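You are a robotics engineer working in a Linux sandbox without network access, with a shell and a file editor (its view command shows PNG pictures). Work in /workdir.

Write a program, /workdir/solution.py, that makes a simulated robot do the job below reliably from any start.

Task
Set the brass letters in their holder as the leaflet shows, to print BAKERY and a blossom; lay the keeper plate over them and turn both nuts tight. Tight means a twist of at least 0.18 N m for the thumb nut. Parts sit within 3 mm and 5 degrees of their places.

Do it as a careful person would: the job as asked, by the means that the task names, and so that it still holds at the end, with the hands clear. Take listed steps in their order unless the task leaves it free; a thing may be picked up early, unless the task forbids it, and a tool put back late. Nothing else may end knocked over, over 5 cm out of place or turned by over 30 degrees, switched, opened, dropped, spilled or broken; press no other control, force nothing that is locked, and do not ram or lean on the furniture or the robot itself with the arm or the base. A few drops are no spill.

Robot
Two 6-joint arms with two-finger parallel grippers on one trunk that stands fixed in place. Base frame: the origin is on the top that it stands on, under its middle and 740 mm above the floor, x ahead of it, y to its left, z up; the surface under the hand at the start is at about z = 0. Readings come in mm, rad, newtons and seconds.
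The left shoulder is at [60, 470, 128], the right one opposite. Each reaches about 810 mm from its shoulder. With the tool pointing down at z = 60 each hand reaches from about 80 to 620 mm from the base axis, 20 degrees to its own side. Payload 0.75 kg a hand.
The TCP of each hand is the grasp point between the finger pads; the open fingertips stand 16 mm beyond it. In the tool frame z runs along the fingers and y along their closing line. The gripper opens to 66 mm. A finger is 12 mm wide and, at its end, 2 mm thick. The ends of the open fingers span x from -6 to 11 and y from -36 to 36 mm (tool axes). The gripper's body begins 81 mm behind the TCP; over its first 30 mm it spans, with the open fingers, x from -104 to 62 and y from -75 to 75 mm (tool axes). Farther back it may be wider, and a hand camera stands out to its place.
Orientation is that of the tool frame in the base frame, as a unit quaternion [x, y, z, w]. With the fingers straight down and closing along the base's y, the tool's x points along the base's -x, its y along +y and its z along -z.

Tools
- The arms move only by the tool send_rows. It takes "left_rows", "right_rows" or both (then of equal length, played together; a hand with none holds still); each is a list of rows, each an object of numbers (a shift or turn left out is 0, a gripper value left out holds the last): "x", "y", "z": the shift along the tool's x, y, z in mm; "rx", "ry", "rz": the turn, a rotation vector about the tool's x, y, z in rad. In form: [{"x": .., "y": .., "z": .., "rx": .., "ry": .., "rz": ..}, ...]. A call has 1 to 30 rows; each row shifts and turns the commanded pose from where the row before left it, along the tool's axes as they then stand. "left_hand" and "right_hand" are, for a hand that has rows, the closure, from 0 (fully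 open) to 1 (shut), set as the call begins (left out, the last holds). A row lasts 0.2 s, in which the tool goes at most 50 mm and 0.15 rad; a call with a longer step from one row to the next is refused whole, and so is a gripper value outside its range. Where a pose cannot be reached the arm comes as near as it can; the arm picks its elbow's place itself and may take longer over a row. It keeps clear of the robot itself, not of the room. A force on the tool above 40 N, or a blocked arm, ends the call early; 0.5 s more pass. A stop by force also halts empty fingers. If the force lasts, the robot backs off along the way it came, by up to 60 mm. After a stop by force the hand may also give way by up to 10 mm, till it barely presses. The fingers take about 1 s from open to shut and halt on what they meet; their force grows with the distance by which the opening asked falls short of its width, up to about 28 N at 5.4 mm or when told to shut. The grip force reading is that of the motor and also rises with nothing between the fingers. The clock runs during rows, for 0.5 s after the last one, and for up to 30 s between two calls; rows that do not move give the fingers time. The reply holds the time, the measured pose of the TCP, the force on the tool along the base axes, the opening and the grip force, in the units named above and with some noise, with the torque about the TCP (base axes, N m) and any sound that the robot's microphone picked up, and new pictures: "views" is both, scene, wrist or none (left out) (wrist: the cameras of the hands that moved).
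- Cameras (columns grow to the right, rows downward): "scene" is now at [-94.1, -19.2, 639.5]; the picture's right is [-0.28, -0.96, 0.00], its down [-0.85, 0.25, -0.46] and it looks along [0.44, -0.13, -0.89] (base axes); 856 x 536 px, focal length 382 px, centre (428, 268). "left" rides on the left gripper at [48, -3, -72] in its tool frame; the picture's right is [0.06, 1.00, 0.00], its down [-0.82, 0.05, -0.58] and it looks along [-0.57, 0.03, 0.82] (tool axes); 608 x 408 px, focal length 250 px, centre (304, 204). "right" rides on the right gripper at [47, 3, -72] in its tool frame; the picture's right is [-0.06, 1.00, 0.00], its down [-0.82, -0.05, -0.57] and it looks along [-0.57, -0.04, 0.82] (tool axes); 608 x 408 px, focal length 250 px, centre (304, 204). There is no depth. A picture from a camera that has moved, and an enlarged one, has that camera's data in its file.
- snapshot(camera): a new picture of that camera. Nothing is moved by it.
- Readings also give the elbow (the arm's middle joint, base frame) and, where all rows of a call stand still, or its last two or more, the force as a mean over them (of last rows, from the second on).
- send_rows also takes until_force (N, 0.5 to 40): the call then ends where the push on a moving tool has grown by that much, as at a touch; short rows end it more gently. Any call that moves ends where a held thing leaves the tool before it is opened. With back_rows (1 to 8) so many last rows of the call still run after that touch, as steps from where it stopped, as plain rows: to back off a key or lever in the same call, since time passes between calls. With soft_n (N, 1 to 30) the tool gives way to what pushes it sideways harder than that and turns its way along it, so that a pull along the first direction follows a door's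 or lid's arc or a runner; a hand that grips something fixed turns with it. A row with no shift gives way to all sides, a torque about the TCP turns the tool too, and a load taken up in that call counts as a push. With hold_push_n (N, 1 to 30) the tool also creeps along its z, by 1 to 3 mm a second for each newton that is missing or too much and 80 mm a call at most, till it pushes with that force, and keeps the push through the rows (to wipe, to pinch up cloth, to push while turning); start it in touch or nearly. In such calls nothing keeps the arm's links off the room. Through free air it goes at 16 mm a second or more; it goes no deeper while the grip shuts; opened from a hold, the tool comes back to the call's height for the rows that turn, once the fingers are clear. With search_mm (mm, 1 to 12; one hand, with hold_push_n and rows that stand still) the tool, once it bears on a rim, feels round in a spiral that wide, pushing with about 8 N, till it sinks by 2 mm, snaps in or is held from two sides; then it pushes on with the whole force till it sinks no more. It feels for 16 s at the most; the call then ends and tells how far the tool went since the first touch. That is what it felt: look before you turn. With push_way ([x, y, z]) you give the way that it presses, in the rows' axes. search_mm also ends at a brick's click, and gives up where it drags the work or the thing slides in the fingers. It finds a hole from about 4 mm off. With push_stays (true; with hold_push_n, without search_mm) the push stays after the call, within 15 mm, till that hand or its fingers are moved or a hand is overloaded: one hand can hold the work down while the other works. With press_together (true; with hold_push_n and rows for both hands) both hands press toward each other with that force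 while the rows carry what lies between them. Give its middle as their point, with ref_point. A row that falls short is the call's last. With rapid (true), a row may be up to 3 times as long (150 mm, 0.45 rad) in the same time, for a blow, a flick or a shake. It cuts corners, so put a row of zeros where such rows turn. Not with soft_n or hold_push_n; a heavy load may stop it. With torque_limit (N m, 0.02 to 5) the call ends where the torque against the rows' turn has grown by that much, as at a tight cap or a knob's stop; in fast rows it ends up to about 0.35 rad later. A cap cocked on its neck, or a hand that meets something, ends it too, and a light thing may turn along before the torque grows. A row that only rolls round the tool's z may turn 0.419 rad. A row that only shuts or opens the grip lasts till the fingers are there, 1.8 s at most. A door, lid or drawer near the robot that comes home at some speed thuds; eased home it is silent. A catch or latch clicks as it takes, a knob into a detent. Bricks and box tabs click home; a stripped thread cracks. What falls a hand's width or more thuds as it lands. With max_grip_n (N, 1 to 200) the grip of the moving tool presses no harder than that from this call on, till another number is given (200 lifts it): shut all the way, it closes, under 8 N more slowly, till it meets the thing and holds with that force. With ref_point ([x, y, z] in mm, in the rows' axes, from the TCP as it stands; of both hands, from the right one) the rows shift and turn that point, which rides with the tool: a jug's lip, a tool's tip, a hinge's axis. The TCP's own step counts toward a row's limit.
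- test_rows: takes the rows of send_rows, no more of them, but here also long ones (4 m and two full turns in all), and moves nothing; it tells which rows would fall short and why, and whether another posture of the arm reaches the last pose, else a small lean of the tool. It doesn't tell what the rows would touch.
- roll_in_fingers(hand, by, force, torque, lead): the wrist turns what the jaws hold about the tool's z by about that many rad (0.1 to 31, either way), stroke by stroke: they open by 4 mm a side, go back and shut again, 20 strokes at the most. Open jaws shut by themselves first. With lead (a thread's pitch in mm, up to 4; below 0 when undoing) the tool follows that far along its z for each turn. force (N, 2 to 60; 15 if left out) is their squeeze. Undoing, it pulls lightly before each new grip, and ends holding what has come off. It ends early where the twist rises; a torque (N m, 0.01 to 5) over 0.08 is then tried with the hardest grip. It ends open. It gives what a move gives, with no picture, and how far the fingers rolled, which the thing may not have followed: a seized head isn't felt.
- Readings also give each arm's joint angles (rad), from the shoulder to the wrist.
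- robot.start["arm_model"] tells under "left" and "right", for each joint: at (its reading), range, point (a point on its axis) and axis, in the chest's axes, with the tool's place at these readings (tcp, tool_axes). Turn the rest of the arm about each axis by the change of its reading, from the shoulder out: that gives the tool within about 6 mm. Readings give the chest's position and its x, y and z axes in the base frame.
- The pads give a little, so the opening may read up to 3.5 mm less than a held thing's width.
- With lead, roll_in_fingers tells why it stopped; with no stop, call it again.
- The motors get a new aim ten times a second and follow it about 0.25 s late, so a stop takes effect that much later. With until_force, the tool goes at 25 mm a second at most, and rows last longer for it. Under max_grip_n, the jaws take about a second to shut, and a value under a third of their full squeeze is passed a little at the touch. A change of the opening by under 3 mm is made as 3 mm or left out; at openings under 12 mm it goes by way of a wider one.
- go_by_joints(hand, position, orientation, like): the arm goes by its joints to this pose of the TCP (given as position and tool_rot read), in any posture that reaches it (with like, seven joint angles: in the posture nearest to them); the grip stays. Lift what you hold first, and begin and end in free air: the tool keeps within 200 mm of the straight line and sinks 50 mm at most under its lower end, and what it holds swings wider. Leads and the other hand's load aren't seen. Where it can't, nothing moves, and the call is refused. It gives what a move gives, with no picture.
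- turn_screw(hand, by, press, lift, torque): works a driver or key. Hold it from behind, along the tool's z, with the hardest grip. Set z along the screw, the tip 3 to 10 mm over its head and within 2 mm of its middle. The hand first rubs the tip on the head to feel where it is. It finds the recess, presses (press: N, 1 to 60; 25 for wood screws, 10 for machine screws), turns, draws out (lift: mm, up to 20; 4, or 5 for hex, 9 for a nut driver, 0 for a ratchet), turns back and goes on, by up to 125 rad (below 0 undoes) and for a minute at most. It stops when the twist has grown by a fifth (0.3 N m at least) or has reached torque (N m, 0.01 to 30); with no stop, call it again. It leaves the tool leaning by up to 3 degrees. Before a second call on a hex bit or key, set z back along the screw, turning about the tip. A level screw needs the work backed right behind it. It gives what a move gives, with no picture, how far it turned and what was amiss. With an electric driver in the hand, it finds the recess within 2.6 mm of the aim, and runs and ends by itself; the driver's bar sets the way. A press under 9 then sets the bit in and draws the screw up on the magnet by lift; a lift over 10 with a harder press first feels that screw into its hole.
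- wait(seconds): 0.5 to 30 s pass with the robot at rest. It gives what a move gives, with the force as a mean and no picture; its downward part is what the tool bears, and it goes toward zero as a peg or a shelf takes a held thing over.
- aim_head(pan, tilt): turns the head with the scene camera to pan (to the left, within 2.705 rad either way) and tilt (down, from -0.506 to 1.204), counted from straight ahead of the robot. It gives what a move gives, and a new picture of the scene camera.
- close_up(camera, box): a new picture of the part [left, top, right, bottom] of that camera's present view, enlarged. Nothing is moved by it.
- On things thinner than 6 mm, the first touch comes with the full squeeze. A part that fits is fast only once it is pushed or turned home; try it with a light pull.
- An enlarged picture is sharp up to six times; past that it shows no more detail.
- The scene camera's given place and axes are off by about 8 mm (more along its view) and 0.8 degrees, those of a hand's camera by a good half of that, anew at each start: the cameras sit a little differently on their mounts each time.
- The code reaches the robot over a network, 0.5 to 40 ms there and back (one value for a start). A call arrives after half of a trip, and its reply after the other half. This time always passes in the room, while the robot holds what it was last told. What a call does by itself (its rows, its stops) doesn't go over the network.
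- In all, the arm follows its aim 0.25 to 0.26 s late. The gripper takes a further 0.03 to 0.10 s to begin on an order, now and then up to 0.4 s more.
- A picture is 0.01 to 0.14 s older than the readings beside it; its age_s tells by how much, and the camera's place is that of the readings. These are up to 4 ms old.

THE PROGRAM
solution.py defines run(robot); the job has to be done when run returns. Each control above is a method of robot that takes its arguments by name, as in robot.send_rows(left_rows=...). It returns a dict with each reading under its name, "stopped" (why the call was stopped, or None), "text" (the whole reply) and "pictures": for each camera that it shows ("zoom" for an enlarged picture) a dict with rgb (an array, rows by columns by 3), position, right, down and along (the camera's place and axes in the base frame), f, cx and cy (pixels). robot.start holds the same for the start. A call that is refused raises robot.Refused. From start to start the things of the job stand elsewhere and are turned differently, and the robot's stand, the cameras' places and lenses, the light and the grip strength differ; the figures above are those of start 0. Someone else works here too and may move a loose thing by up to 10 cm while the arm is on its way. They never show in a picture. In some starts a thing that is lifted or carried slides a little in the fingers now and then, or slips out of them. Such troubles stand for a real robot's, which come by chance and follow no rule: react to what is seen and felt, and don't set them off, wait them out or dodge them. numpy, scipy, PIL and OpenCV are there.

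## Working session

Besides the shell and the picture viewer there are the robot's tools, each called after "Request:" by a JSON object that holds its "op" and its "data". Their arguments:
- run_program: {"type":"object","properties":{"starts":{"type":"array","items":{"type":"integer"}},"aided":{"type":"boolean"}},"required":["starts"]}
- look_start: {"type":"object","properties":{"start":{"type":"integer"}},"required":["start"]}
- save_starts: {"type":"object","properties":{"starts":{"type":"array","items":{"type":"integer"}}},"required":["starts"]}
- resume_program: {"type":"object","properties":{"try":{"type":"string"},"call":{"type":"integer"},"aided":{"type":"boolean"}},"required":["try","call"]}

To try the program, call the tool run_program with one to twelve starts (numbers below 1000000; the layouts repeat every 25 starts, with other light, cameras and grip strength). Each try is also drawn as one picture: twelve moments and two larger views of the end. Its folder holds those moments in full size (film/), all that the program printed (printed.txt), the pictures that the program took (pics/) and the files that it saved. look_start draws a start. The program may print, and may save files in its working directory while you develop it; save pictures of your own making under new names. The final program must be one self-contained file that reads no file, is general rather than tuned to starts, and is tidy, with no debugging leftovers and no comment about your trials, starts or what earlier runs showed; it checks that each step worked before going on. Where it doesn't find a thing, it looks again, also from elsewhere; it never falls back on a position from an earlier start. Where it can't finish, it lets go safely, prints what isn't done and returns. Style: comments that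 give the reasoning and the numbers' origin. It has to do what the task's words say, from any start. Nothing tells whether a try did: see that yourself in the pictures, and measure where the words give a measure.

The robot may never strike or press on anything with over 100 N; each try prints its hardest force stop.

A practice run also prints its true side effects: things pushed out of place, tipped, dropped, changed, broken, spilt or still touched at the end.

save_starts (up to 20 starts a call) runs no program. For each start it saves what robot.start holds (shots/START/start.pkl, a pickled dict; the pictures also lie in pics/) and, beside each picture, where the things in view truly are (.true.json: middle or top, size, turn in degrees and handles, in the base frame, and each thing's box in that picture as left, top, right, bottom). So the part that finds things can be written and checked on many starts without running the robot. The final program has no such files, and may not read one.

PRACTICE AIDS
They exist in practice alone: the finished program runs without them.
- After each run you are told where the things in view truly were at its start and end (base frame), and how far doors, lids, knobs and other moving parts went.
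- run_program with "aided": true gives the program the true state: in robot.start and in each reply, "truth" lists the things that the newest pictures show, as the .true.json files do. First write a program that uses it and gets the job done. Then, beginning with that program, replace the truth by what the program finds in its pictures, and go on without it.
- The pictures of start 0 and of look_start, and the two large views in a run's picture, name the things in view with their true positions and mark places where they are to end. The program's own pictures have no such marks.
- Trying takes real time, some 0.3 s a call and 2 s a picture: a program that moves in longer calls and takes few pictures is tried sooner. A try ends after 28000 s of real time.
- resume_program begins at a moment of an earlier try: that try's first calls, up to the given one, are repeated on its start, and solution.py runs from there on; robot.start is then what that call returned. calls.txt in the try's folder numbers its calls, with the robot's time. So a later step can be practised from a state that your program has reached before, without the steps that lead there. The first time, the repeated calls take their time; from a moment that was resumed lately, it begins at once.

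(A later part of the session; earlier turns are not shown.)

```bash
cd /workdir && cat src/p6_job.py
```

```text
# ---------------------------------------------------------------------------
# The job
# ---------------------------------------------------------------------------

SPARE = 7.0                             # gap at each finger as it comes down or lets go
EMPTY = 7.0                             # an opening under this holds none of the parts
TILTED = [8, 8, 8, 0.05, 0.05, 0.05]    # spread of a fit in a hand's picture
LEAN, LOW_LEAN = 0.75, 0.65             # then the gripper's body nearly touches the table: at a block, at a nut
TIGHT = 0.18                            # N m, as the task asks
FIRST_TURN = 1.2                        # a third of it already takes a nut into its thread
PITCH = 1.0                             # of the M6 thread


def grasp(part, spin=0, lean=0.0, middle=None):
    """The tool's pose in a part's axes, spun by some degrees and leaning about the closing line."""
    height = part.tips + 4 * abs(np.sin(lean))
    # A nut that is spun has to lie near the axis that the wrist rolls about.
    middle = middle or (1.5 if part.round and lean == 0 else PAD)
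    return shift(z=height) @ turn(z=np.radians(spin)) @ turn(y=lean) @ DOWN @ shift(-middle, 0, -TIP)


def righting(part, hold):
    """How to put down a part that is held so. A tipped block is turned back as far as the hand can
    lean, if that brings it within 0.4 rad of its next stable attitude, into which it then sinks."""
    angle = min(part.tipped, (LOW_LEAN if part in NUT.lying else LEAN) + np.arctan2(-hold[0, 2], -hold[2, 2]))
    useful = part.tipped and abs(hold[1, 1]) > 0.99 and angle > part.tipped - 0.4
    return part.resting(turn(y=-angle)) if useful else None


def span(part, hold):
    """The part's width between the fingers."""
    if part is KEEPER and abs(hold[1, 3]) > RAIL / 2:
        return PLATE[1] - WINDOW[1]
    return 2 * (part.grip[1] if part.round else np.abs(hold[:2, 1]) @ part.grip)


def room_for(arm, T, opening, boxes):
    """The room (mm) that arm and hand have to spare at the tool pose T; below 0 there is none."""
    reach = min(leeway(arm.side, T), leeway(arm.side, raised(T, CRUISE - T[2, 3])))
    if reach < 0:
        return reach - 100
    tips = [f[:4] + (f[4:8] - f[:4]) * s for f in fingers(opening) for s in (0, 0.3, 0.6, 1)]
    body, tips = carry(T, GRIPPER), carry(T, np.concatenate(tips))
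    return min(reach, body[:, 2].min() - 4, room(np.r_[body, tips], boxes)) if tips[:, 2].min() > 0 else -100


def room_to_take(arm, part, T, hold, boxes):
    # At a part of unknown width the fingers also need room on their way in.
    strokes = (0, 14, 28) if part is LUMP else (0,)
    return min(room_for(arm, T @ hold, span(part, hold) + 2 * SPARE - stroke, boxes) for stroke in strokes)


class Job:
    def __init__(self, robot):
        self.link = Link(robot)
        self.left, self.right = Arm(self.link, "left"), Arm(self.link, "right")
        self.scene = Scene(self.link)
        self.tight = set()
        self.misses = collections.Counter()  # vain tries to take a thing, by the way of taking it
        self.variant = 0                # 1 or 2 after a failed step: then the hand looks from elsewhere

    # ----- getting about

    def travel(self, arm, goal):
        leaflet = shift(400) @ ACROSS if self.scene.leaflet is None else self.scene.leaflet
        arm.bend()
        arm.fly(arm.route(goal, leaflet))
        arm.leads = []

    def park(self, arm, inward=0):
        """Out to the side, where the hand hides nothing from the head camera."""
        y = SHOULDERS[arm.side][1]
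        goal = shift(270, y - np.sign(y) * inward, 220) @ turn(z=np.pi) @ DOWN
        if apart(arm.tool, goal) > 20:
            self.travel(arm, goal)

    def prepare(self, arm):
        """Calibrate the hand's camera; if the fingers don't show well, over another background."""
        for inward in (0, 60, 120, 180):
            if not arm.calibrated:
                self.park(arm, inward)
                arm.calibrate()
        self.park(arm)
        if not arm.calibrated:
            raise Trouble(f"the {arm.side} camera doesn't make out its fingers")
        # The robot tests a way with the fingers as they stand, so they stand about as they will at a part.
        if not 35 < arm.opening < 46:
            arm.set_opening(41)

    # ----- taking and putting down

    def sight(self, arm, part, T, first):
        """The part's pose near T, as the hand's camera sees it."""
        if part is LUMP:
            return arm.expected(T) if first else T
        view = arm.look(carry(T, (0, 0, part.top)), 1.0 if part is KEEPER else 2.5)
        lean = tilt(T)                  # of a keeper that fell
        if first and (part.round or part.tipped):
            # There is no glyph to search for, and polished faces may show light or dark.
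            guesses = [T @ shift(x, y) for x in range(-16, 17, 4) for y in range(-16, 17, 4)]
            T = best_fit(view, part.edges, guesses, part.spread, 2, arm.hidden(view))[0]
        elif first:
            T = search(view, part.mark, T, 18, 1.5, fan(9, 1.5))[0]
        T, quality = fit(view, part.edges, T, part.spread, 1.5, arm.hidden(view))
        if quality < 0.5 or abs(tilt(T) - lean) > 0.15:
            raise Trouble(f"the {part.name} is not where it was")
        return T if lean > 0.01 else arm.level(T)

    def reach(self, arm, part, T, hold):
        """Bring the open fingers down beside the part; returns its pose as the hand sees it."""
        above = part.top + 5 - carry(hold, (0, 0, TIP))[2]
        lookout = arm.aloft(T @ raised(hold, above + 20 + 10 * self.variant))
        self.travel(arm, raised(lookout, 5))
        arm.set_opening(span(part, hold) + 2 * SPARE)
        arm.settle(lookout)
        surveyed, T = T, self.sight(arm, part, T, True)
        arm.errors.append((surveyed, (T - surveyed)[:3, 3]))
        # Two pictures have to agree, or someone is just moving it.
        for _ in range(6):
            arm.settle(arm.aloft(T @ raised(hold, above)))
            before, T = T, self.sight(arm, part, T, False)
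            if apart(before, T) < 2.5 and apart(arm.tool, arm.aloft(T @ raised(hold, above))) < 1.5:
                break
        else:
            raise Trouble(f"the hand doesn't come to rest over the {part.name}")
        arm.move([T @ hold], 8)
        short = (arm.tool - T @ hold)[2, 3]
        if 1.5 < short < 5:             # so little is the joints' friction
            arm.command([raised(arm.aim, -short)], 4)
        if (arm.tool - T @ hold)[2, 3] > 3:
            raise Trouble(f"the fingers didn't get down beside the {part.name}")
        return T

    def pick(self, arm, part, T, hold):
        T = self.reach(arm, part, T, hold)
        arm.set_opening(0)
        # A block that is taken askew either stays so or turns square to the pads.
        skew = 0 if part.round else (heading(hold @ DOWN) + np.pi / 4) % (np.pi / 2) - np.pi / 4
        miss, skew = min((abs(span(part, turn(z=-a) @ hold) - 1.2 - arm.opening), a) for a in (0, skew))
        if miss > part.play:
            raise Trouble(f"the fingers missed the {part.name}")
        T = T @ turn(z=skew)
        arm.load, arm.grip, arm.source = part, inv(arm.tool) @ T, arm.tool
        arm.grip[1, 3] = inv(hold)[1, 3]  # the fingers centre it
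        # A nut that fell on a stud may have run into its thread, and would then lift the holder.
        at_stud = min(apart(T, self.scene.holder @ shift(x)) for x in (STUD, -STUD)) < 12
        if at_stud and self.scene.covered and self.stays(arm, part):
            raise Trouble(f"the {part.name} hangs on its stud")
        arm.rise(55)
        self.check_grip(arm)

    def check_grip(self, arm, view=None, down=False):
        """Measure anew how the load sits in the fingers: it may have slid."""
        part = arm.load
        if arm.opening < EMPTY:
            arm.load = None
            raise Trouble(f"the {part.name} slipped out of the fingers")
        if part is LUMP:
            return
        if part is KEEPER:
            view = arm.look(carry(arm.tool, (-40, 0, TIP)), 2.0)  # only its far end tells its place lengthwise
        view = view or arm.look(carry(arm.tool, (4, 0, 10)), 2.5)
        # Of a block in the holder only the top shows, and it can only have been pushed up.
        edges, spread = (part.mark, [0.05, 0.3, 4, 1e-4, 1e-4, 0.01]) if down else (part.edges, part.spread)
        before, hidden = arm.held, arm.hidden(view, False)
        T, quality = fit(view, edges, before, spread, 1.5, hidden)
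        if quality < 0.6 and not down:
            slid = [before @ shift(x, 0, z) @ turn(y=a) for x in (-4, 0, 4) for z in (0, -4) for a in fan(8, 8)]
            T, quality = best_fit(view, edges, slid, spread, 1.5, hidden)
        if quality < 0.45:
            raise Trouble(f"the {part.name} sits badly in the fingers")
        arm.grip = inv(arm.tool) @ T

    def let_go(self, arm):
        arm.set_opening(arm.opening + 2 * SPARE)
        arm.load = None
        arm.rise(45)

    def put_down(self, arm, T):
        """Set the load down at T; with None, where it was taken from."""
        goal = arm.source if T is None else arm.expected(T) @ inv(arm.grip)
        self.travel(arm, arm.aloft(raised(goal, 40)))
        arm.settle(arm.aloft(raised(goal, 14)))
        # The table's height is known only to some millimetres: go down till the hand stays behind.
        for depth in range(-8, 15, 3):
            arm.move([raised(goal, -depth)], 8)
            if arm.tool[2, 3] > goal[2, 3] - depth + 3:
                arm.move([raised(goal, 3 - depth)], 8)  # ease the push before the fingers open
                break
        self.let_go(arm)

    def spot_for(self, uses, boxes):
        """A clear place on the table that suits all these uses: (arm, part, its attitude there, hold)."""
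        def spare(S):
            least = 25
            for arm, part, attitude, hold in uses:
                if least > 0:
                    least = min(least, room_to_take(arm, part, S @ attitude, hold, boxes))
            return least

        spots = [shift(x, y) for x in range(60, 380, 15) for y in range(-375, 120, 15)]
        spots = [S @ turn(z=k * np.pi / 2) for S in spots if room(carry(S, oval(20, 20, 5)), boxes) > 3
                 for k in range(-1, 3)]
        spots.sort(key=lambda S: apart(S, shift(200, -100)) / 100 - spare(S))
        return next((S for S in spots[:12] if spare(S) > 2 and all(
            arm.reaches(S @ attitude @ hold, self.scene.leaflet, 6) for arm, _, attitude, hold in uses)), None)

    def free_spot(self, arm, part, hold, boxes):
        """A pose in which this hand can put the part down and the right hand can take it well."""
        if part is KEEPER:
            spots = [self.scene.rest @ turn(z=a) for a in (0, np.pi)]
            return next((S for S in spots if arm.reaches(S @ hold, self.scene.leaflet, 6)), None)
        attitude = righting(part, hold)
        then = grasp(part, lean=LEAN if part.tipped and attitude is None else 0)
        attitude = shift() if attitude is None else attitude
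        spot = self.spot_for([(arm, part, attitude, hold), (self.right, part, shift(), then)], boxes)
        return None if spot is None else spot @ attitude

    def ways(self, thing, boxes):
        """The ways of taking a thing that leave room, the plainest first."""
        part, found = thing.part, []
        # Leaning, the hand gets in beside a shoulder or the mast.
        leans = np.arange(-3, 4) * LEAN / 3
        for arm, spin, lean, at in itertools.product((self.right, self.left), part.spins, leans, part.handles):
            own = spin % part.period    # the rest of the spin leaves the part as it is
            T, hold = thing.T @ turn(z=np.radians(spin - own)), nudge(at) @ grasp(part, own, lean)
            spare = room_to_take(arm, part, T, hold, boxes)
            if spare < -1.5:
                continue
            # Only the upright right hand, square to the thing, can go on to set it.
            direct = arm is self.right and part is not LUMP and not any((lean, own, *at[:2], at[3], part.tipped))
            key = (arm.side, spin, lean, at, *np.round(thing.blob[:2, 3] / 20))
            # Costs count as millimetres of room; what costs 40 is a last resort.
            costs = (15 * (not direct), 12 * abs(lean), abs((own + 45) % 90 - 45) / 2, 10 * self.misses[key],
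                     norm(np.multiply(at[:4], (0.1, 0.3, 1, 40))), abs(wrap(heading(T @ hold @ DOWN) + np.pi / 2)) / 2,
                     40 * (righting(part, hold) is None), 40 * (spare < 0), -min(spare, 6))
            found.append((sum(costs), key, arm, T, hold, direct))
        return [way[1:] for way in sorted(found, key=lambda way: way[0])]

    def fetch(self, thing):
        """Get the thing into the right hand; False if it first had to be put within its reach."""
        self.scene.vain.append(thing.blob)
        if len(self.scene.vain) % 3 == 0 and thing.part not in (KEEPER, LUMP):
            # Missed twice: it doesn't lie as it seems to.
            thing = Thing(LUMP, self.scene.grounds(thing.blob)[0], thing.blob)
        # What lies half hidden may have made a second blob.
        self.scene.loose = [other for other in self.scene.loose
                            if apart(other.blob, thing.blob) > (22 if other.part is None else 12)]
        part, boxes = thing.part, self.scene.obstacles(keeper=thing.part is not KEEPER)
        for play, (key, arm, T, hold, direct) in itertools.product((7, 2), self.ways(thing, boxes)[:50]):
            if not arm.reaches(arm.expected(T) @ hold, self.scene.leaflet, play):
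                continue
            spot = None if direct else self.free_spot(arm, part, hold, boxes)
            if direct or spot is not None:
                self.misses[key] += 1
                try:
                    self.pick(arm, part, T, hold)
                except Shortfall:
                    self.scene.vain.pop()  # that is no sign that it lies otherwise
                    raise
                self.misses.clear()
                self.scene.vain.clear()
                if not direct:
                    self.put_down(arm, spot)
                return direct
        raise Trouble(f"no hand can get at the {part.name}")

    # ----- blocks and keeper

    def sight_holder(self, arm, view, holder, first):
        """The holder's pose from its own edges and the glyphs that are set."""
        seated, hidden = self.scene.seated, arm.hidden(view)
        glyphs = [placed(T, part.mark) for part, T in seated]
        if first and seated:
            holder = search(view, np.concatenate(glyphs), holder, 18, 1.5, fan(6, 1))[0]
        elif first:
            holder = search(view, HOLDER.mark[HOLDER.mark[:, 0, 0] > 40], holder, 18, 0.8, fan(6, 1))[0]
            holder = fit(view, HOLDER.mark, holder, TILTED, 2.5, hidden)[0]
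        edges = placed(self.scene.cover, KEEPER.edges) if self.scene.covered else HOLDER.edges
        edges = edges[view.shows(carry(holder, edges[:, 0]))]
< truncated lines 281-309 >
...     arm.settle(holder @ place @ inv(arm.grip))
            holder = self.observe(arm, holder)
            if (np.abs(carry(inv(holder @ place) @ arm.held, corners) - corners)[:, :2] < tolerance).all():
                break
        return holder

    def set_block(self, thing):
        if not self.fetch(thing):
            return
        arm, place = self.right, slot(self.scene.seated, thing.part)

        def tool_at(x, z):
            return holder @ place @ shift(x, 0, z) @ inv(arm.grip)

        # An empty holder is known by its end, which shows only from further along.
        holder = self.approach(arm, place @ shift(0 if self.scene.seated else 40, 0, RELIEF + 14))
        for _ in range(4):
            # The whole row has 1.5 mm of play. So each block comes down beside its neighbour and, once
            # its foot is in, pushes the row together: the soft joints turn 4 mm too far into some 5 N.
            # The last has to lean on its neighbour before it meets the rim.
            holder = self.align(arm, holder, place @ shift(-2.5, 0, RELIEF + 4), (1.5, 0.8))
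            entry = [(2.5, DEPTH + 4), (3, DEPTH)] if thing.part is LINE[-1] else [(-1, DEPTH + 1), (0, 3)]
            arm.move([tool_at(*at) for at in [(-2.5, RELIEF - 3), *entry, (4, 2.5), (3, 0), (2, -2)]], 4)
            holder = self.observe(arm, holder, down=True)
            if (inv(holder @ place) @ arm.held)[2, 3] < DEPTH / 2.5:
                return self.let_go(arm)
            # Up and away from the neighbour, so as not to drag it along.
            arm.move([tool_at(-5, 6), tool_at(-5, RELIEF + 14)], 10)
        raise Trouble(f"the {thing.part.name} doesn't go home")

    def sink_keeper(self, arm, holder, goal):
        """Lower the keeper over the blocks; True if both its ends got past their faces."""
        def ends():
            return carry(inv(self.observe(arm, holder)) @ arm.held, [(WINDOW[0], 0, 0), (-WINDOW[0], 0, 0)])[:, 2]

        # In short stages: pressed onto the blocks with 10 N it would twist out of the fingers.
        for z in (10, 7, 4):
            arm.move([raised(goal, z)], 4)
            if arm.tool[2, 3] > goal[2, 3] + z + 2.5 and arm.lift < -6:
                break
        right, left = ends()
        if abs(right - left) > 4:
            # One end hangs on its block. The other is on its stud, which limits a push lengthwise.
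            push = shift(*holder[:3, 0] * 12 * np.sign(right - left))
            arm.move([raised(goal, 4), push @ raised(goal, 4), raised(goal, 4)], 4)
            right, left = ends()
        return max(right, left) < FACE - DEPTH - 3.5

    def examine_keeper(self, T):
        """The pose of a keeper that fell or was moved. It may lean on something, which shows only from close by."""
        boxes = self.scene.obstacles()
        planes = [self.scene.seen_at(T, z) @ turn(x=a) @ turn(y=b)
                  for z in (6, 18, 30) for a in fan(40, 10) for b in fan(6, 6)]
        # From over one end, it shows whole between the open fingers.
        for arm, y, x, spin in itertools.product((self.right, self.left), (0, -40, 40), (85, 50), (0, np.pi)):
            lookout = shift(*T[:2, 3], CRUISE + 10 * self.variant) @ turn(z=heading(T) + spin) @ shift(x, y) @ DOWN
            if room_for(arm, lookout, OPEN, boxes) > 0 and arm.reaches(lookout, self.scene.leaflet, 4):
                self.travel(arm, lookout)
                arm.set_opening(OPEN)
                view = arm.look(T[:3, 3], 1.0)
                guesses = [search(view, KEEPER.mark, plane, (25, 40), 0.6, fan(6, 2))[0] for plane in planes]
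                found, quality = best_fit(view, KEEPER_ENDS, guesses, [8, 8, 8, 0.1, 0.1, 0.1], 3, arm.hidden(view))
                self.park(arm)
                if quality > 0.74:
                    return found
        raise Trouble("no hand's camera makes out how the keeper lies")

    def lay_keeper(self):
        arm, scene = self.right, self.scene
        if norm(carry(scene.keeper, KEEPER.body) - carry(scene.rest, KEEPER.body), axis=1).max() > 5:
            scene.place_keeper(self.examine_keeper(scene.keeper))
        if not self.fetch(Thing(KEEPER, scene.keeper, scene.keeper)):
            return
        # Its holes clear the studs by 1 mm and its window the row by 1.2 mm: aim between the two. Seen at
        # a slant, its rounded edges put it 1.2 mm too far off. The wrist rolls 0.007 rad on as it sinks.
        middle = shift(-1.2, np.mean([T[1, 3] for _, T in self.scene.seated]) / 2) @ turn(z=-0.007)
        holder = self.approach(arm, raised(middle, RELIEF - DEPTH + 13))
        for aside in (0, 0, -1.2, 1.2, -0.6, 0.6):
            place = shift(aside) @ middle
            holder = self.align(arm, holder, raised(place, RELIEF - DEPTH + 3), (0.7, 0.9))
            goal = holder @ place @ inv(arm.grip)
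            if self.sink_keeper(arm, holder, goal):
                arm.move([raised(goal, 2)], 4)
                return self.let_go(arm)
            arm.draw_up(18)
        raise Trouble("the keeper doesn't go home")

    # ----- the nuts

    def sweep(self, arm, x):
        """The headings, first and last, between which the hand can turn a nut on this stud."""
        stud = shift(*carry(self.scene.holder, (x, 0, THICK)))
        outward = np.arctan2(*(stud[:2, 3] - SHOULDERS[arm.side][:2])[::-1])
        tall = [box for box in self.scene.obstacles() if box[1][2] > 50]
        runs = itertools.groupby(outward - np.arange(0.4, 5.9, 0.1),
                                 lambda a: room_for(arm, stud @ turn(z=a) @ grasp(NUT), OPEN, tall) > 0)
        headings = max((list(run) for free, run in runs if free), key=len, default=[])
        if len(headings) < 20:
            raise Trouble("the hand has no room to turn the nut")
        return headings[3 * self.variant], headings[-1]

    def sight_stud(self, arm, holder, x):
        """The place of a stud's tip in the holder's axes, as this hand sees both."""
        view = arm.look(carry(holder, (x, 0, STUD_TOP)), 4)
        guesses = [holder @ shift(x + a, b) for a in np.arange(-4.5, 5, 1.5) for b in (-1.5, 0, 1.5)]
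        T, quality = best_fit(view, STUD_TIP, guesses, LEVEL, 0.5)
        if quality < 0.58:
            raise Trouble("the stud's tip is not in sight")
        return shift(*carry(inv(holder) @ T, (0, 0, STUD_TOP)))

    def stays(self, arm, part=NUT):
        """True if the nut between the fingers stands a light pull; else it is lifted off its stud."""
        arm.load = None                 # in its thread it must not be carried off: the holder would come along
        down, level = arm.aim, arm.tool[2, 3]
        # The first 8 mm or so of a lift only take up the joints' friction, which reads as 3 to 5 N.
        # The holder would come up from about 12 N on.
        for lift in range(4, 30, 2):
            arm.command([raised(down, lift)], 4)
            if arm.lift > 8:
                break
            if arm.tool[2, 3] > level + 5:
                arm.load = part
                arm.rise(20)
                return False
        arm.command([raised(down, 2)], 6)
        return True

    def catches(self, arm, tip):
        """Lower the nut on the stud's tip and turn it a little; True if it then stays there."""
        # It sinks by 1.1 mm to the thread; the rest of the way presses it there with some 6 N.
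        arm.move([tip @ shift(z=-2.7) @ inv(arm.grip)], 3)
        axis, arm.load = shift(*arm.held[:3, 3]), None
        arm.command([axis @ turn(z=-a) @ inv(axis) @ arm.aim for a in np.arange(0.1, FIRST_TURN, 0.1)], 3)
        return self.stays(arm)

    def turn_over(self, arm):
        """A nut takes the thread from one side only, and both look alike. From one lean to the
        other the hand turns it by 80 degrees, so it is stood on its rim halfway."""
        stages = [(part, grasp(part, lean=LEAN), part.resting(turn(y=-LEAN - LOW_LEAN))) for part in (NUT, *NUT.lying)]
        uses = [(arm, part, attitude, hold) for part, hold, turned in stages for attitude in (turned, shift())]
        spot = self.spot_for([*uses, (arm, NUT, shift(), inv(arm.grip))], self.scene.obstacles())
        if spot is None:
            raise Trouble("there is no room to turn the nut over")
        self.put_down(arm, spot)
        for part, hold, turned in stages:
            self.pick(arm, part, spot, hold)
            self.put_down(arm, spot @ turned)

    def start_nut(self, thing, x):
        """Set a nut on its stud and give it a first turn, so that it stays there."""
        if not self.fetch(thing):
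            return
        arm = self.right
        first, last = self.sweep(arm, x)
        # Along the row, the glyphs show between the fingers.
        along = np.clip(-np.pi / 2 - 0.15 * self.variant, last + FIRST_TURN, first)
        facing = turn(z=along - heading(self.scene.holder))
        # First from where the glyphs show; then from beside the stud, which the nut would hide.
        holder = self.approach(arm, shift(x - np.sign(x) * 30, 0, STUD_TOP + 18) @ facing)
        arm.settle(holder @ shift(x, 0, STUD_TOP + 10) @ facing @ shift(-17) @ inv(arm.grip))
        holder = self.observe(arm, holder)
        tip = self.sight_stud(arm, holder, x) @ facing
        # The chamfer takes the nut from 1.2 mm off; if it didn't, try round about.
        for aside in ((0.4, 0), (0.4, 0), (1.6, 0), (-0.8, 0), (0.4, 1.2), (0.4, -1.2)):
            holder = self.align(arm, holder, tip @ shift(*aside, 3), (0.5, 0.5))
            if self.catches(arm, holder @ tip @ shift(*aside)):
                return self.let_go(arm)
            if tilt(DOWN @ arm.grip) > 0.1:
                raise Trouble("the nut has tilted in the fingers")
        self.turn_over(arm)
        raise Trouble("the nut didn't catch its thread")

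    def grip_nut(self, arm):
        arm.set_opening(0)
        if not 2 * NUT_RADIUS - 4 < arm.opening < 2 * NUT_RADIUS + 2:
            raise Trouble("the fingers missed the nut")

    def run_down(self, arm, T, sweep):
        """Spin the nut at T down to the keeper, in strokes of this angle; returns where it then is."""
        hold = grasp(SET_NUT)
        T = self.reach(arm, SET_NUT, T, hold)
        start = arm.wrist
        for _ in range(int(9 * 2 * np.pi / sweep) + 2):  # 7 mm of thread, and some to spare
            self.grip_nut(arm)
            seated = arm.roll(sweep - (arm.wrist - start), 0.2, TIGHT * 0.8)
            sunk = PITCH * (arm.wrist - start) / (2 * np.pi)
            if seated:
                self.let_go(arm)
                return raised(T, -sunk)
            self.tight.clear()          # the keeper may settle, so the other nut is tried again
            arm.set_opening(2 * NUT_RADIUS + 2 * SPARE)
            arm.roll(start - arm.wrist, 0.4)
            arm.command([raised(arm.aim, -sunk)], 5)
            # Fingertips that sank onto the keeper would rub there and feign a tight nut.
            T = self.sight(arm, SET_NUT, raised(T, -sunk), False)
            if apart(arm.tool, T @ hold) > 3 or not -2.5 < (arm.tool - T @ hold)[2, 3] < 1.5:
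                arm.move([raised(arm.tool, 30)], 15)
                T = self.reach(arm, SET_NUT, T, hold)
        self.grip_nut(arm)
        arm.grip = inv(hold)
        if not self.stays(arm):
            self.turn_over(arm)
        raise Trouble("the nut didn't come down")

    def tighten(self, x):
        arm = self.right
        first, last = self.sweep(arm, x)
        T = self.run_down(arm, shift(*self.scene.nuts[x][:3, 3]) @ turn(z=first), first - last)
        # The last twist: slowly, and on the middle of the pads, where they slip at 0.012 N m per newton of
        # grip. The stop on torque leaves the joints' friction out. A weak grip gets a smaller margin.
        for margin in (1.6, 1.4, 1.2, 1.1, 1.0):
            T = self.reach(arm, SET_NUT, T, grasp(SET_NUT, middle=PAD))
            self.grip_nut(arm)
            tight = arm.roll(0.6, 0.02, margin * TIGHT, PAD)
            self.let_go(arm)
            if tight:
                return self.tight.add(x)
        raise Trouble("the nut doesn't get tight")

    # ----- the whole

    def undone(self):
        scene = self.scene
        steps = [f"set the {part.name}" for part in LINE[len(scene.seated):]]
        steps += [] if scene.covered else ["lay the keeper on"]
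        for x, side in ((STUD, "right"), (-STUD, "left")):
            # A nut that is down shows 5 mm over the holder, one that is just started 12 mm.
            down = x in scene.nuts and scene.nuts[x][2, 3] < HOLDER_TOP + 9
            steps += [] if down and x in self.tight else [f"tighten the {side} nut"]
        return steps

    def step(self):
        """Do the first thing that the survey shows to be undone."""
        scene = self.scene
        x = STUD if "tighten the right nut" in self.undone() else -STUD
        if len(scene.seated) < len(LINE):
            self.set_block(scene.find(LINE[len(scene.seated)]))
        elif not scene.covered:
            self.lay_keeper()
        elif x in scene.nuts:
            self.tighten(x)
        else:
            self.start_nut(scene.find(NUT, 2 - len(scene.nuts)), x)

    def withdraw(self, arm):
        """Put down what the hand still holds, and park it."""
        if arm.load is not None and arm.opening > EMPTY:
            arm.rise(np.clip(CRUISE - arm.tool[2, 3], 0, 35))
            self.put_down(arm, self.free_spot(arm, arm.load, inv(arm.grip), self.scene.obstacles()))
        elif arm.shut:
            self.let_go(arm)
        self.park(arm)

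    def abandon(self, arm):
        """The last resort: lower the load where it is, till it touches, and let go."""
        if arm.load is not None:
            with contextlib.suppress(Trouble):
                arm.command([raised(arm.aim, -arm.held[2, 3] - 10)], 8, until_force=10)
        self.let_go(arm)

    def run(self):
        setbacks = Trouble, self.link.robot.Refused, ValueError, cv2.error  # the last two: a fit that ran wild
        rounds = collections.Counter()  # by the steps that are left
        while max(rounds.values(), default=0) < 18:  # righting a fallen block can take ten
            try:
                for arm in (self.left, self.right):
                    self.withdraw(arm)
                    self.prepare(arm)
                self.scene.survey()
                if not self.undone():
                    return print("Done.")
                self.step()
                self.variant = 0
            except setbacks as trouble:
                print(f"Trying again: {trouble}.")
                self.variant = (self.variant + 1) % 3
            rounds[tuple(self.undone())] += 1
        for arm in (self.left, self.right):
            try:
                self.withdraw(arm)
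            except setbacks:
                with contextlib.suppress(*setbacks):
                    self.abandon(arm)
        print("Not done: " + ", ".join(self.undone()))


def run(robot):
    Job(robot).run()
```

```bash
cd /workdir && cat src/p5_arm.py
```

```text
# ---------------------------------------------------------------------------
# The arms
# ---------------------------------------------------------------------------

# Links, as in robot.start["arm_model"].
SHOULDERS = {"left": np.array([60, 470, 128.2]), "right": np.array([60, -470, 128.2])}
UPPER_ARM, FOREARM, HAND = np.array([60.0, 0.0, 300.0]), 300.0, 199.7
STRETCH = 585.0                         # from shoulder to wrist, with the elbow still a little bent
OPEN, TIP = 66.0, 16.0                  # the widest opening; fingertips beyond the TCP
PAD = 4.3                               # the pads' middle along the tool's x
DOWN = turn(x=np.pi)                    # the tool upright, its x along a part's x
CRUISE = 90.0                           # TCP height at which a load clears all on the table

# A finger as its camera sees it, measured from its pad: outline, and a body round it.
FINGER_OUTLINE = np.array([(13.2, 15, -9.5), (8.9, 0.4, 16.3), (-0.2, -0.4, 14.3), (-11.2, 3, -8)])
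FINGER = np.array([(x, y, z) for xs, ys, z in (((-0.5, 9), (0, 2), 16), ((-12, 13.2), (0, 15), -9),
                                               ((-25, 20), (4, 40), -45)) for x in xs for y in ys])
# The gripper's body from above: rail, camera and the overhang behind.
BODY_OUTLINE = [(25, 75), (57, 20), (57, -20), (25, -75), (-25, -75), (-104, -12), (-104, 12), (-25, 75)]
GRIPPER = np.concatenate([edge([(x, y, z) for x, y in BODY_OUTLINE], ANY, 12)[:, 0] for z in (-78, -115)])


def forward(side, q):
    upper, fore = turn(z=q[0]) @ turn(y=q[1]), turn(z=q[0]) @ turn(y=q[1] + q[2])
    wrist = SHOULDERS[side] + carry(upper, UPPER_ARM) + FOREARM * fore[:3, 2]
    return shift(*wrist) @ fore @ turn(z=q[3]) @ turn(y=q[4]) @ turn(z=q[5]) @ shift(z=HAND)


def backward(side, T):
    """The six joint angles for a tool pose, elbow up."""
    wrist = T[:3, 3] - HAND * T[:3, 2] - SHOULDERS[side]
    d, a, b = norm(wrist), norm(UPPER_ARM), FOREARM
    line, waist = np.arccos(wrist[2] / d), np.arctan2(wrist[1], wrist[0])
    upper = line - np.arccos(min(1, (a * a + d * d - b * b) / (2 * a * d))) - np.arctan2(UPPER_ARM[0], UPPER_ARM[2])
    fore = line + np.arccos(min(1, (b * b + d * d - a * a) / (2 * b * d)))
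    M = (turn(z=waist) @ turn(y=fore)).T @ T
    return np.array([waist, upper, fore - upper, np.arctan2(M[1, 2], M[0, 2]),
                     np.arccos(M[2, 2]), np.arctan2(M[2, 1], -M[2, 0])])


def leeway(side, T):
    """How far (mm, a rad counting as 60) the arm is from its full stretch and its joints' limits."""
    q = backward(side, T)
    stretch = norm(T[:3, 3] - HAND * T[:3, 2] - SHOULDERS[side])
    return min(STRETCH - stretch, 60 * min(3.0 - q[2], 1.2 - abs(q[3]), q[4] - 0.35, 2.1 - q[4], 2.9 - abs(q[5])))


def fingers(opening):
    one = FINGER + (0, opening / 2, 0)
    return one, one * (1, -1, 1)


def room(points, boxes):
    """The least distance from the points to the boxes, beyond what each wants left free."""
    return min(norm(np.maximum(np.abs(carry(inv(T), points)) - half, 0), axis=1).min() - free
               for T, half, free in boxes)


class Arm:
    def __init__(self, link, side):
        self.link, self.side = link, side
        self.aim = self.reading()       # the commanded pose
        self.lead = np.zeros(6)         # of the aim over the reading, since the last settle()
        self.leads = []                 # the same for each settle() at this place
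        self.errors = []                # where the survey put parts, and how far off the hand found them
        self.bias = np.eye(3)           # from the tool's attitude as read to the true one
        self.eye = View(link.call("snapshot", camera=side)["pictures"][side])
        self.mount = inv(self.aim) @ self.eye.T
        self.load = self.grip = None    # the part in the hand, and its pose in the tool's axes
        self.source = None              # the tool's pose when it took it
        self.shut = self.calibrated = False

    def reading(self):
        position, quaternion = (self.link.readings[self.side + name] for name in ("_position", "_tool_rot"))
        return pose(position, Rotation.from_quat(quaternion).as_matrix())

    @property
    def tool(self):
        T = self.reading()
        return pose(T[:3, 3], self.bias @ T[:3, :3])

    @property
    def held(self):
        return self.tool @ self.grip

    @property
    def opening(self):
        return self.link.readings[self.side + "_gripper_width"]

    @property
    def lift(self):
        """The force with which the hand pulls upward."""
        return -self.link.readings[self.side + "_ft_force"][2]

    @property
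    def elbow(self):
        """The elbow's angle; the arm is straight at 0.2."""
        return self.link.readings[self.side + "_joint angles"][3]

    @property
    def wrist(self):
        """The last joint's roll, clockwise. The left arm's readings are mirrored."""
        return self.link.readings[self.side + "_joint angles"][6] * (1 if self.side == "right" else -1)

    def expected(self, T):
        """Where this hand will find what the survey puts at T: as far off as it last was there, else as usual."""
        errors = [error for place, error in self.errors if apart(place, T) < 10][-1:]
        return shift(*np.median(errors or [error for _, error in self.errors] or [(0, 0, 0)], 0)) @ T

    def aim_for(self, T):
        return pose(T[:3, 3] + self.lead[:3], turn(*self.lead[3:])[:3, :3] @ self.bias.T @ T[:3, :3])

    def rows(self, aims, stride, sweep=0.14):
        rows, last = [], self.aim
        for aim in aims:
            n = int(max(norm((aim - last)[:3, 3]) / stride, norm(rotvec(inv(last) @ aim)) / sweep)) + 1
            for k in range(n):
                step = inv(blend(last, aim, k / n)) @ blend(last, aim, (k + 1) / n)
                rows.append(dict(zip(("x", "y", "z", "rx", "ry", "rz"), map(float, (*step[:3, 3], *rotvec(step))))))
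            last = aim
        return rows

    def send(self, rows, **options):
        """Play the rows; True if the torque limit ended them. Any other early end is trouble."""
        for k in range(0, len(rows), 30):
            reply = self.link.call("send_rows", **{self.side + "_rows": rows[k:k + 30]}, **options)
            if reply["stopped"]:
                self.aim = self.reading()
                if "torque grew" in reply["stopped"]:
                    return True
                if "left the tool" in reply["stopped"]:
                    self.load = None
                raise Trouble(f"the {self.side} arm {reply['stopped'].split(';')[0]}")
            if "out of reach" in reply["text"]:
                self.aim = self.reading()
                raise Shortfall(f"the {self.side} arm can't reach there")
        return False

    def command(self, aims, stride, **options):
        self.send(self.rows(aims, stride), **options)
        self.aim = aims[-1]

    def move(self, path, stride=30):
        self.command([self.aim_for(T) for T in path], stride)

    def outward(self, near, far):
        """The shift that brings the tool between these distances from its shoulder."""
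        out = self.tool[:2, 3] - SHOULDERS[self.side][:2]
        return out * (np.clip(norm(out), near, far) / norm(out) - 1)

    def aloft(self, T):
        """T for a hand that hovers. The robot lets it come within 110 mm of the shoulder's axis at the
        table, but only 125 mm higher up; so there it keeps back, the way that runs along its pads."""
        along, out = np.cross(T[:3, 1], UP), T[:2, 3] - SHOULDERS[self.side][:2]
        return shift(*along * np.sign(along[:2] @ out) * np.clip(155 - norm(out), 0, 14)) @ T

    def bend(self):
        """The arm may start at full stretch. Drawn in from there, its elbow can run the wrong way into
        its stop; but it shares in a turn of the tool about the wrist, and that starts it the right way."""
        def tip(angle, pull):
            wrist = carry(self.aim, (0, 0, -HAND))
            out = (wrist - SHOULDERS[self.side]) / norm(wrist - SHOULDERS[self.side])
            about = shift(*wrist) @ turn(*angle * np.cross(UP, out)) @ shift(*-wrist)
            self.command([shift(*-pull * out) @ about @ self.aim], 48)

        if self.elbow < 0.15:
            with contextlib.suppress(Shortfall):
                tip(-0.135, -30)        # out of reach, so that it ends straight
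        if self.elbow < 0.45:
            tip(0.135, 12)
        if self.elbow < 0.45:
            raise Trouble(f"the {self.side} elbow doesn't bend")

    def fly(self, path, stride=30):
        """Move through free air. If that falls short, ease the joints so that the next move can begin."""
        try:
            self.move(path, stride)
        except Shortfall:
            self.roll(np.clip(self.wrist, -2.3, 2.3) - self.wrist, 0.3)
            T = self.tool
            easy = shift(*T[:2, 3] + self.outward(220, 480), max(T[2, 3], CRUISE))
            self.move([easy @ turn(z=heading(T @ DOWN)) @ DOWN], 15)
            raise

    def rise(self, by):
        """Straight up; but beside the shoulder, which is wider higher up, a little outward too."""
        self.fly([shift(*np.clip(self.outward(170, np.inf), -12, 12), by) @ self.tool], 15)

    def draw_up(self, by):
        """Lift off something narrow. Shoulder, elbow and wrist reverse, so each is first given twice
        its friction; else they start one by one and swing the tool 5 mm toward the shoulder."""
        start = forward(self.side, backward(self.side, self.aim) + (0, -0.02, -0.022, 0, 0.017, 0))
        self.command([start, raised(start, by)], 6)

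    def settle(self, T):
        """Come to T so that it repeats to half a millimetre. Friction leaves each joint
        up to 0.011 rad short of its aim, so all six back off and come in from one side."""
        if self.leads:
            self.lead = np.mean(self.leads[-4:], 0)
        aim = self.aim_for(T)
        q = backward(self.side, aim)
        back = backward(self.side, raised(aim, 18)) - q
        # The waist swings away from the mast, and the forearm's roll undoes most of that.
        away = np.sign(np.cross(aim[:3, 3] - SHOULDERS[self.side], aim[:3, 3])[2])
        back[[0, 1, 3, 5]] = 0.018 * away, min(back[1], -0.032), -0.035 * away, 0.04
        self.command([forward(self.side, q + back * s) for s in (1, 1, 0.6, 0.3, 0.1, 0, 0)], 20)
        now = self.reading()
        self.lead = np.r_[(self.aim - now)[:3, 3], rotvec(self.aim @ inv(now))]
        self.leads.append(self.lead)

    def set_opening(self, opening):
        self.shut = opening == 0
        self.command([self.aim] * 6, 1, **{self.side + "_hand": float(np.clip(1 - opening / OPEN, 0, 1))})

    def roll(self, angle, step, torque=None, about=0.0):
        """Turn clockwise about the tool's z, or a parallel at x = about; True if this torque (N m) ended it."""
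        n = int(abs(angle) / step) + 1
        options = {"torque_limit": torque} if torque else {}
        options.update({"ref_point": [about, 0.0, 0.0]} if about else {})
        stopped = self.send([{"rz": float(angle / n)}] * n, **options)
        if not stopped:
            self.aim = self.aim @ shift(about) @ turn(z=angle) @ shift(-about)
        return stopped

    def look(self, point, zoom):
        self.eye.T = self.tool @ self.mount
        return self.link.close_up(self.side, self.eye, point, zoom)

    def hidden(self, view, load=True):
        """Mask of what the fingers and their load hide."""
        bodies = [carry(self.tool, finger) for finger in fingers(self.opening)]
        if load and self.load is not None:
            bodies += [carry(self.held, body) for body in self.load.solids]
        return view.cover(bodies)

    def level(self, T, facing=None):
        """T is truly level and, if given, has this heading: the rest is the error of the tool's reading."""
        fix = turn(z=0 if facing is None else wrap(facing - heading(T))) @ turn(*np.cross(T[:3, 2], UP))
        self.bias = fix[:3, :3] @ self.bias
        tcp = shift(*self.tool[:3, 3])
        return tcp @ fix @ inv(tcp) @ T

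    def calibrate(self):
        """The camera sits some 3 mm off its given place, and 6 mm along its view: find it from the open fingers."""
        self.set_opening(OPEN)
        view = self.look(carry(self.tool, (4, 0, 10)), 2.1)
        one = FINGER_OUTLINE + (0, self.opening / 2, 0)
        edges = np.concatenate([edge(line, DARK, step, (0, 0, 0), closed=False)
                                for k, step in enumerate((1, 0.4, 1))
                                for line in (one[k:k + 2][::-1], one[k:k + 2] * (1, -1, 1))])
        # Fitted in the camera's own axes, from guesses that cover three times its usual error.
        edges, spread = placed(inv(self.mount), edges), [4, 4, 8, 0.008, 0.008, 0.008]
        offsets = itertools.product(range(-9, 10, 3), range(-9, 10, 3), range(-20, 21, 5))
        T, quality = best_fit(view, edges, [view.T @ shift(*at) for at in offsets], spread, 1.5, prior=view.T)
        if quality > 0.6:
            self.mount, self.calibrated = self.mount @ inv(T) @ view.T, True

    def route(self, goal, leaflet):
        """The way to the goal: up, out into the open, round the mast, in and down."""
        def clear(T):
            p = T[:3, 3].copy()
            p[2] = max(p[2], CRUISE)
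            # The gripper's body, 100 mm behind the TCP, sweeps 106 mm; the leaflet is 55 mm back at its height.
            x, y, _ = carry(inv(leaflet), [p, p - 100 * T[:3, 2]]).T
            p -= leaflet[:3, 1] * max(0, *np.minimum(y + 80, 340 - np.abs(x)))
            # The table ends some 75 mm behind the mast: a load is not carried along that edge, but away from it.
            ahead = np.clip(1 - p[0] / 100, 0, 0.7), 0
            for _ in range(10):
                for centre, radius in ((SHOULDERS[self.side][:2], 210), (np.zeros(2), 165)):
                    out = p[:2] - centre
                    p[:2] += (out / norm(out) + ahead) * max(0, radius - norm(out))
                wrist = p - HAND * T[:3, 2] - SHOULDERS[self.side]
                p[:2] -= wrist[:2] * max(0, 1 - np.sqrt((STRETCH - 10) ** 2 - wrist[2] ** 2) / norm(wrist[:2]))
            return pose(p, T[:3, :3])

        def facing(T):
            return turn(z=np.arctan2(*(T[:2, 3] - SHOULDERS[self.side][:2])[::-1]))

        start = self.tool
        a, b = clear(start), clear(goal)
        # The wrist can't roll through its stop, where the tool's x faces away from the shoulder.
        rolls = [np.pi - wrist + wrap(heading(T @ DOWN) - heading(facing(T)) + wrist - np.pi)
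                 for T, wrist in ((a, self.wrist), (b, backward(self.side, goal)[5]))]
        leans = [turn(z=-heading(T @ DOWN)) @ pose(R=T[:3, :3]) for T in (a, b)]
        middle = []
        for s in np.linspace(0, 1, 2 + int(max(apart(a, b) / 40, abs(rolls[1] - rolls[0]) / 0.14))):
            at = shift(*(a + (b - a) * s)[:3, 3])
            middle.append(clear(at @ facing(at) @ turn(z=rolls[0] + (rolls[1] - rolls[0]) * s) @ blend(*leans, s)))
        up, down = (self.aloft(raised(T, max(CRUISE - T[2, 3], 0))) for T in (start, goal))
        return [up, *middle, down, goal]

    def reaches(self, goal, leaflet, play):
        """Ask the robot, which guards its own body, about the way there and play mm round its last part."""
        over = self.aloft(raised(goal, max(60 - goal[2, 3], 0)))
        path = self.route(over, leaflet)
        path = path[1:-3:len(path) // 16 + 1] + path[-3:]
        path += [shift(x * play, y * play, -play / 2) @ T @ turn(z=(x + y) * play / 140)
                 for T in (over, goal) for x, y in ((1, 0), (0, 1), (-1, 0), (0, -1))]
        rows = self.rows([self.aim_for(T) for T in path], 4000, np.pi)
        return "fall short" not in self.link.call("test_rows", **{self.side + "_rows": rows})["text"]
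```

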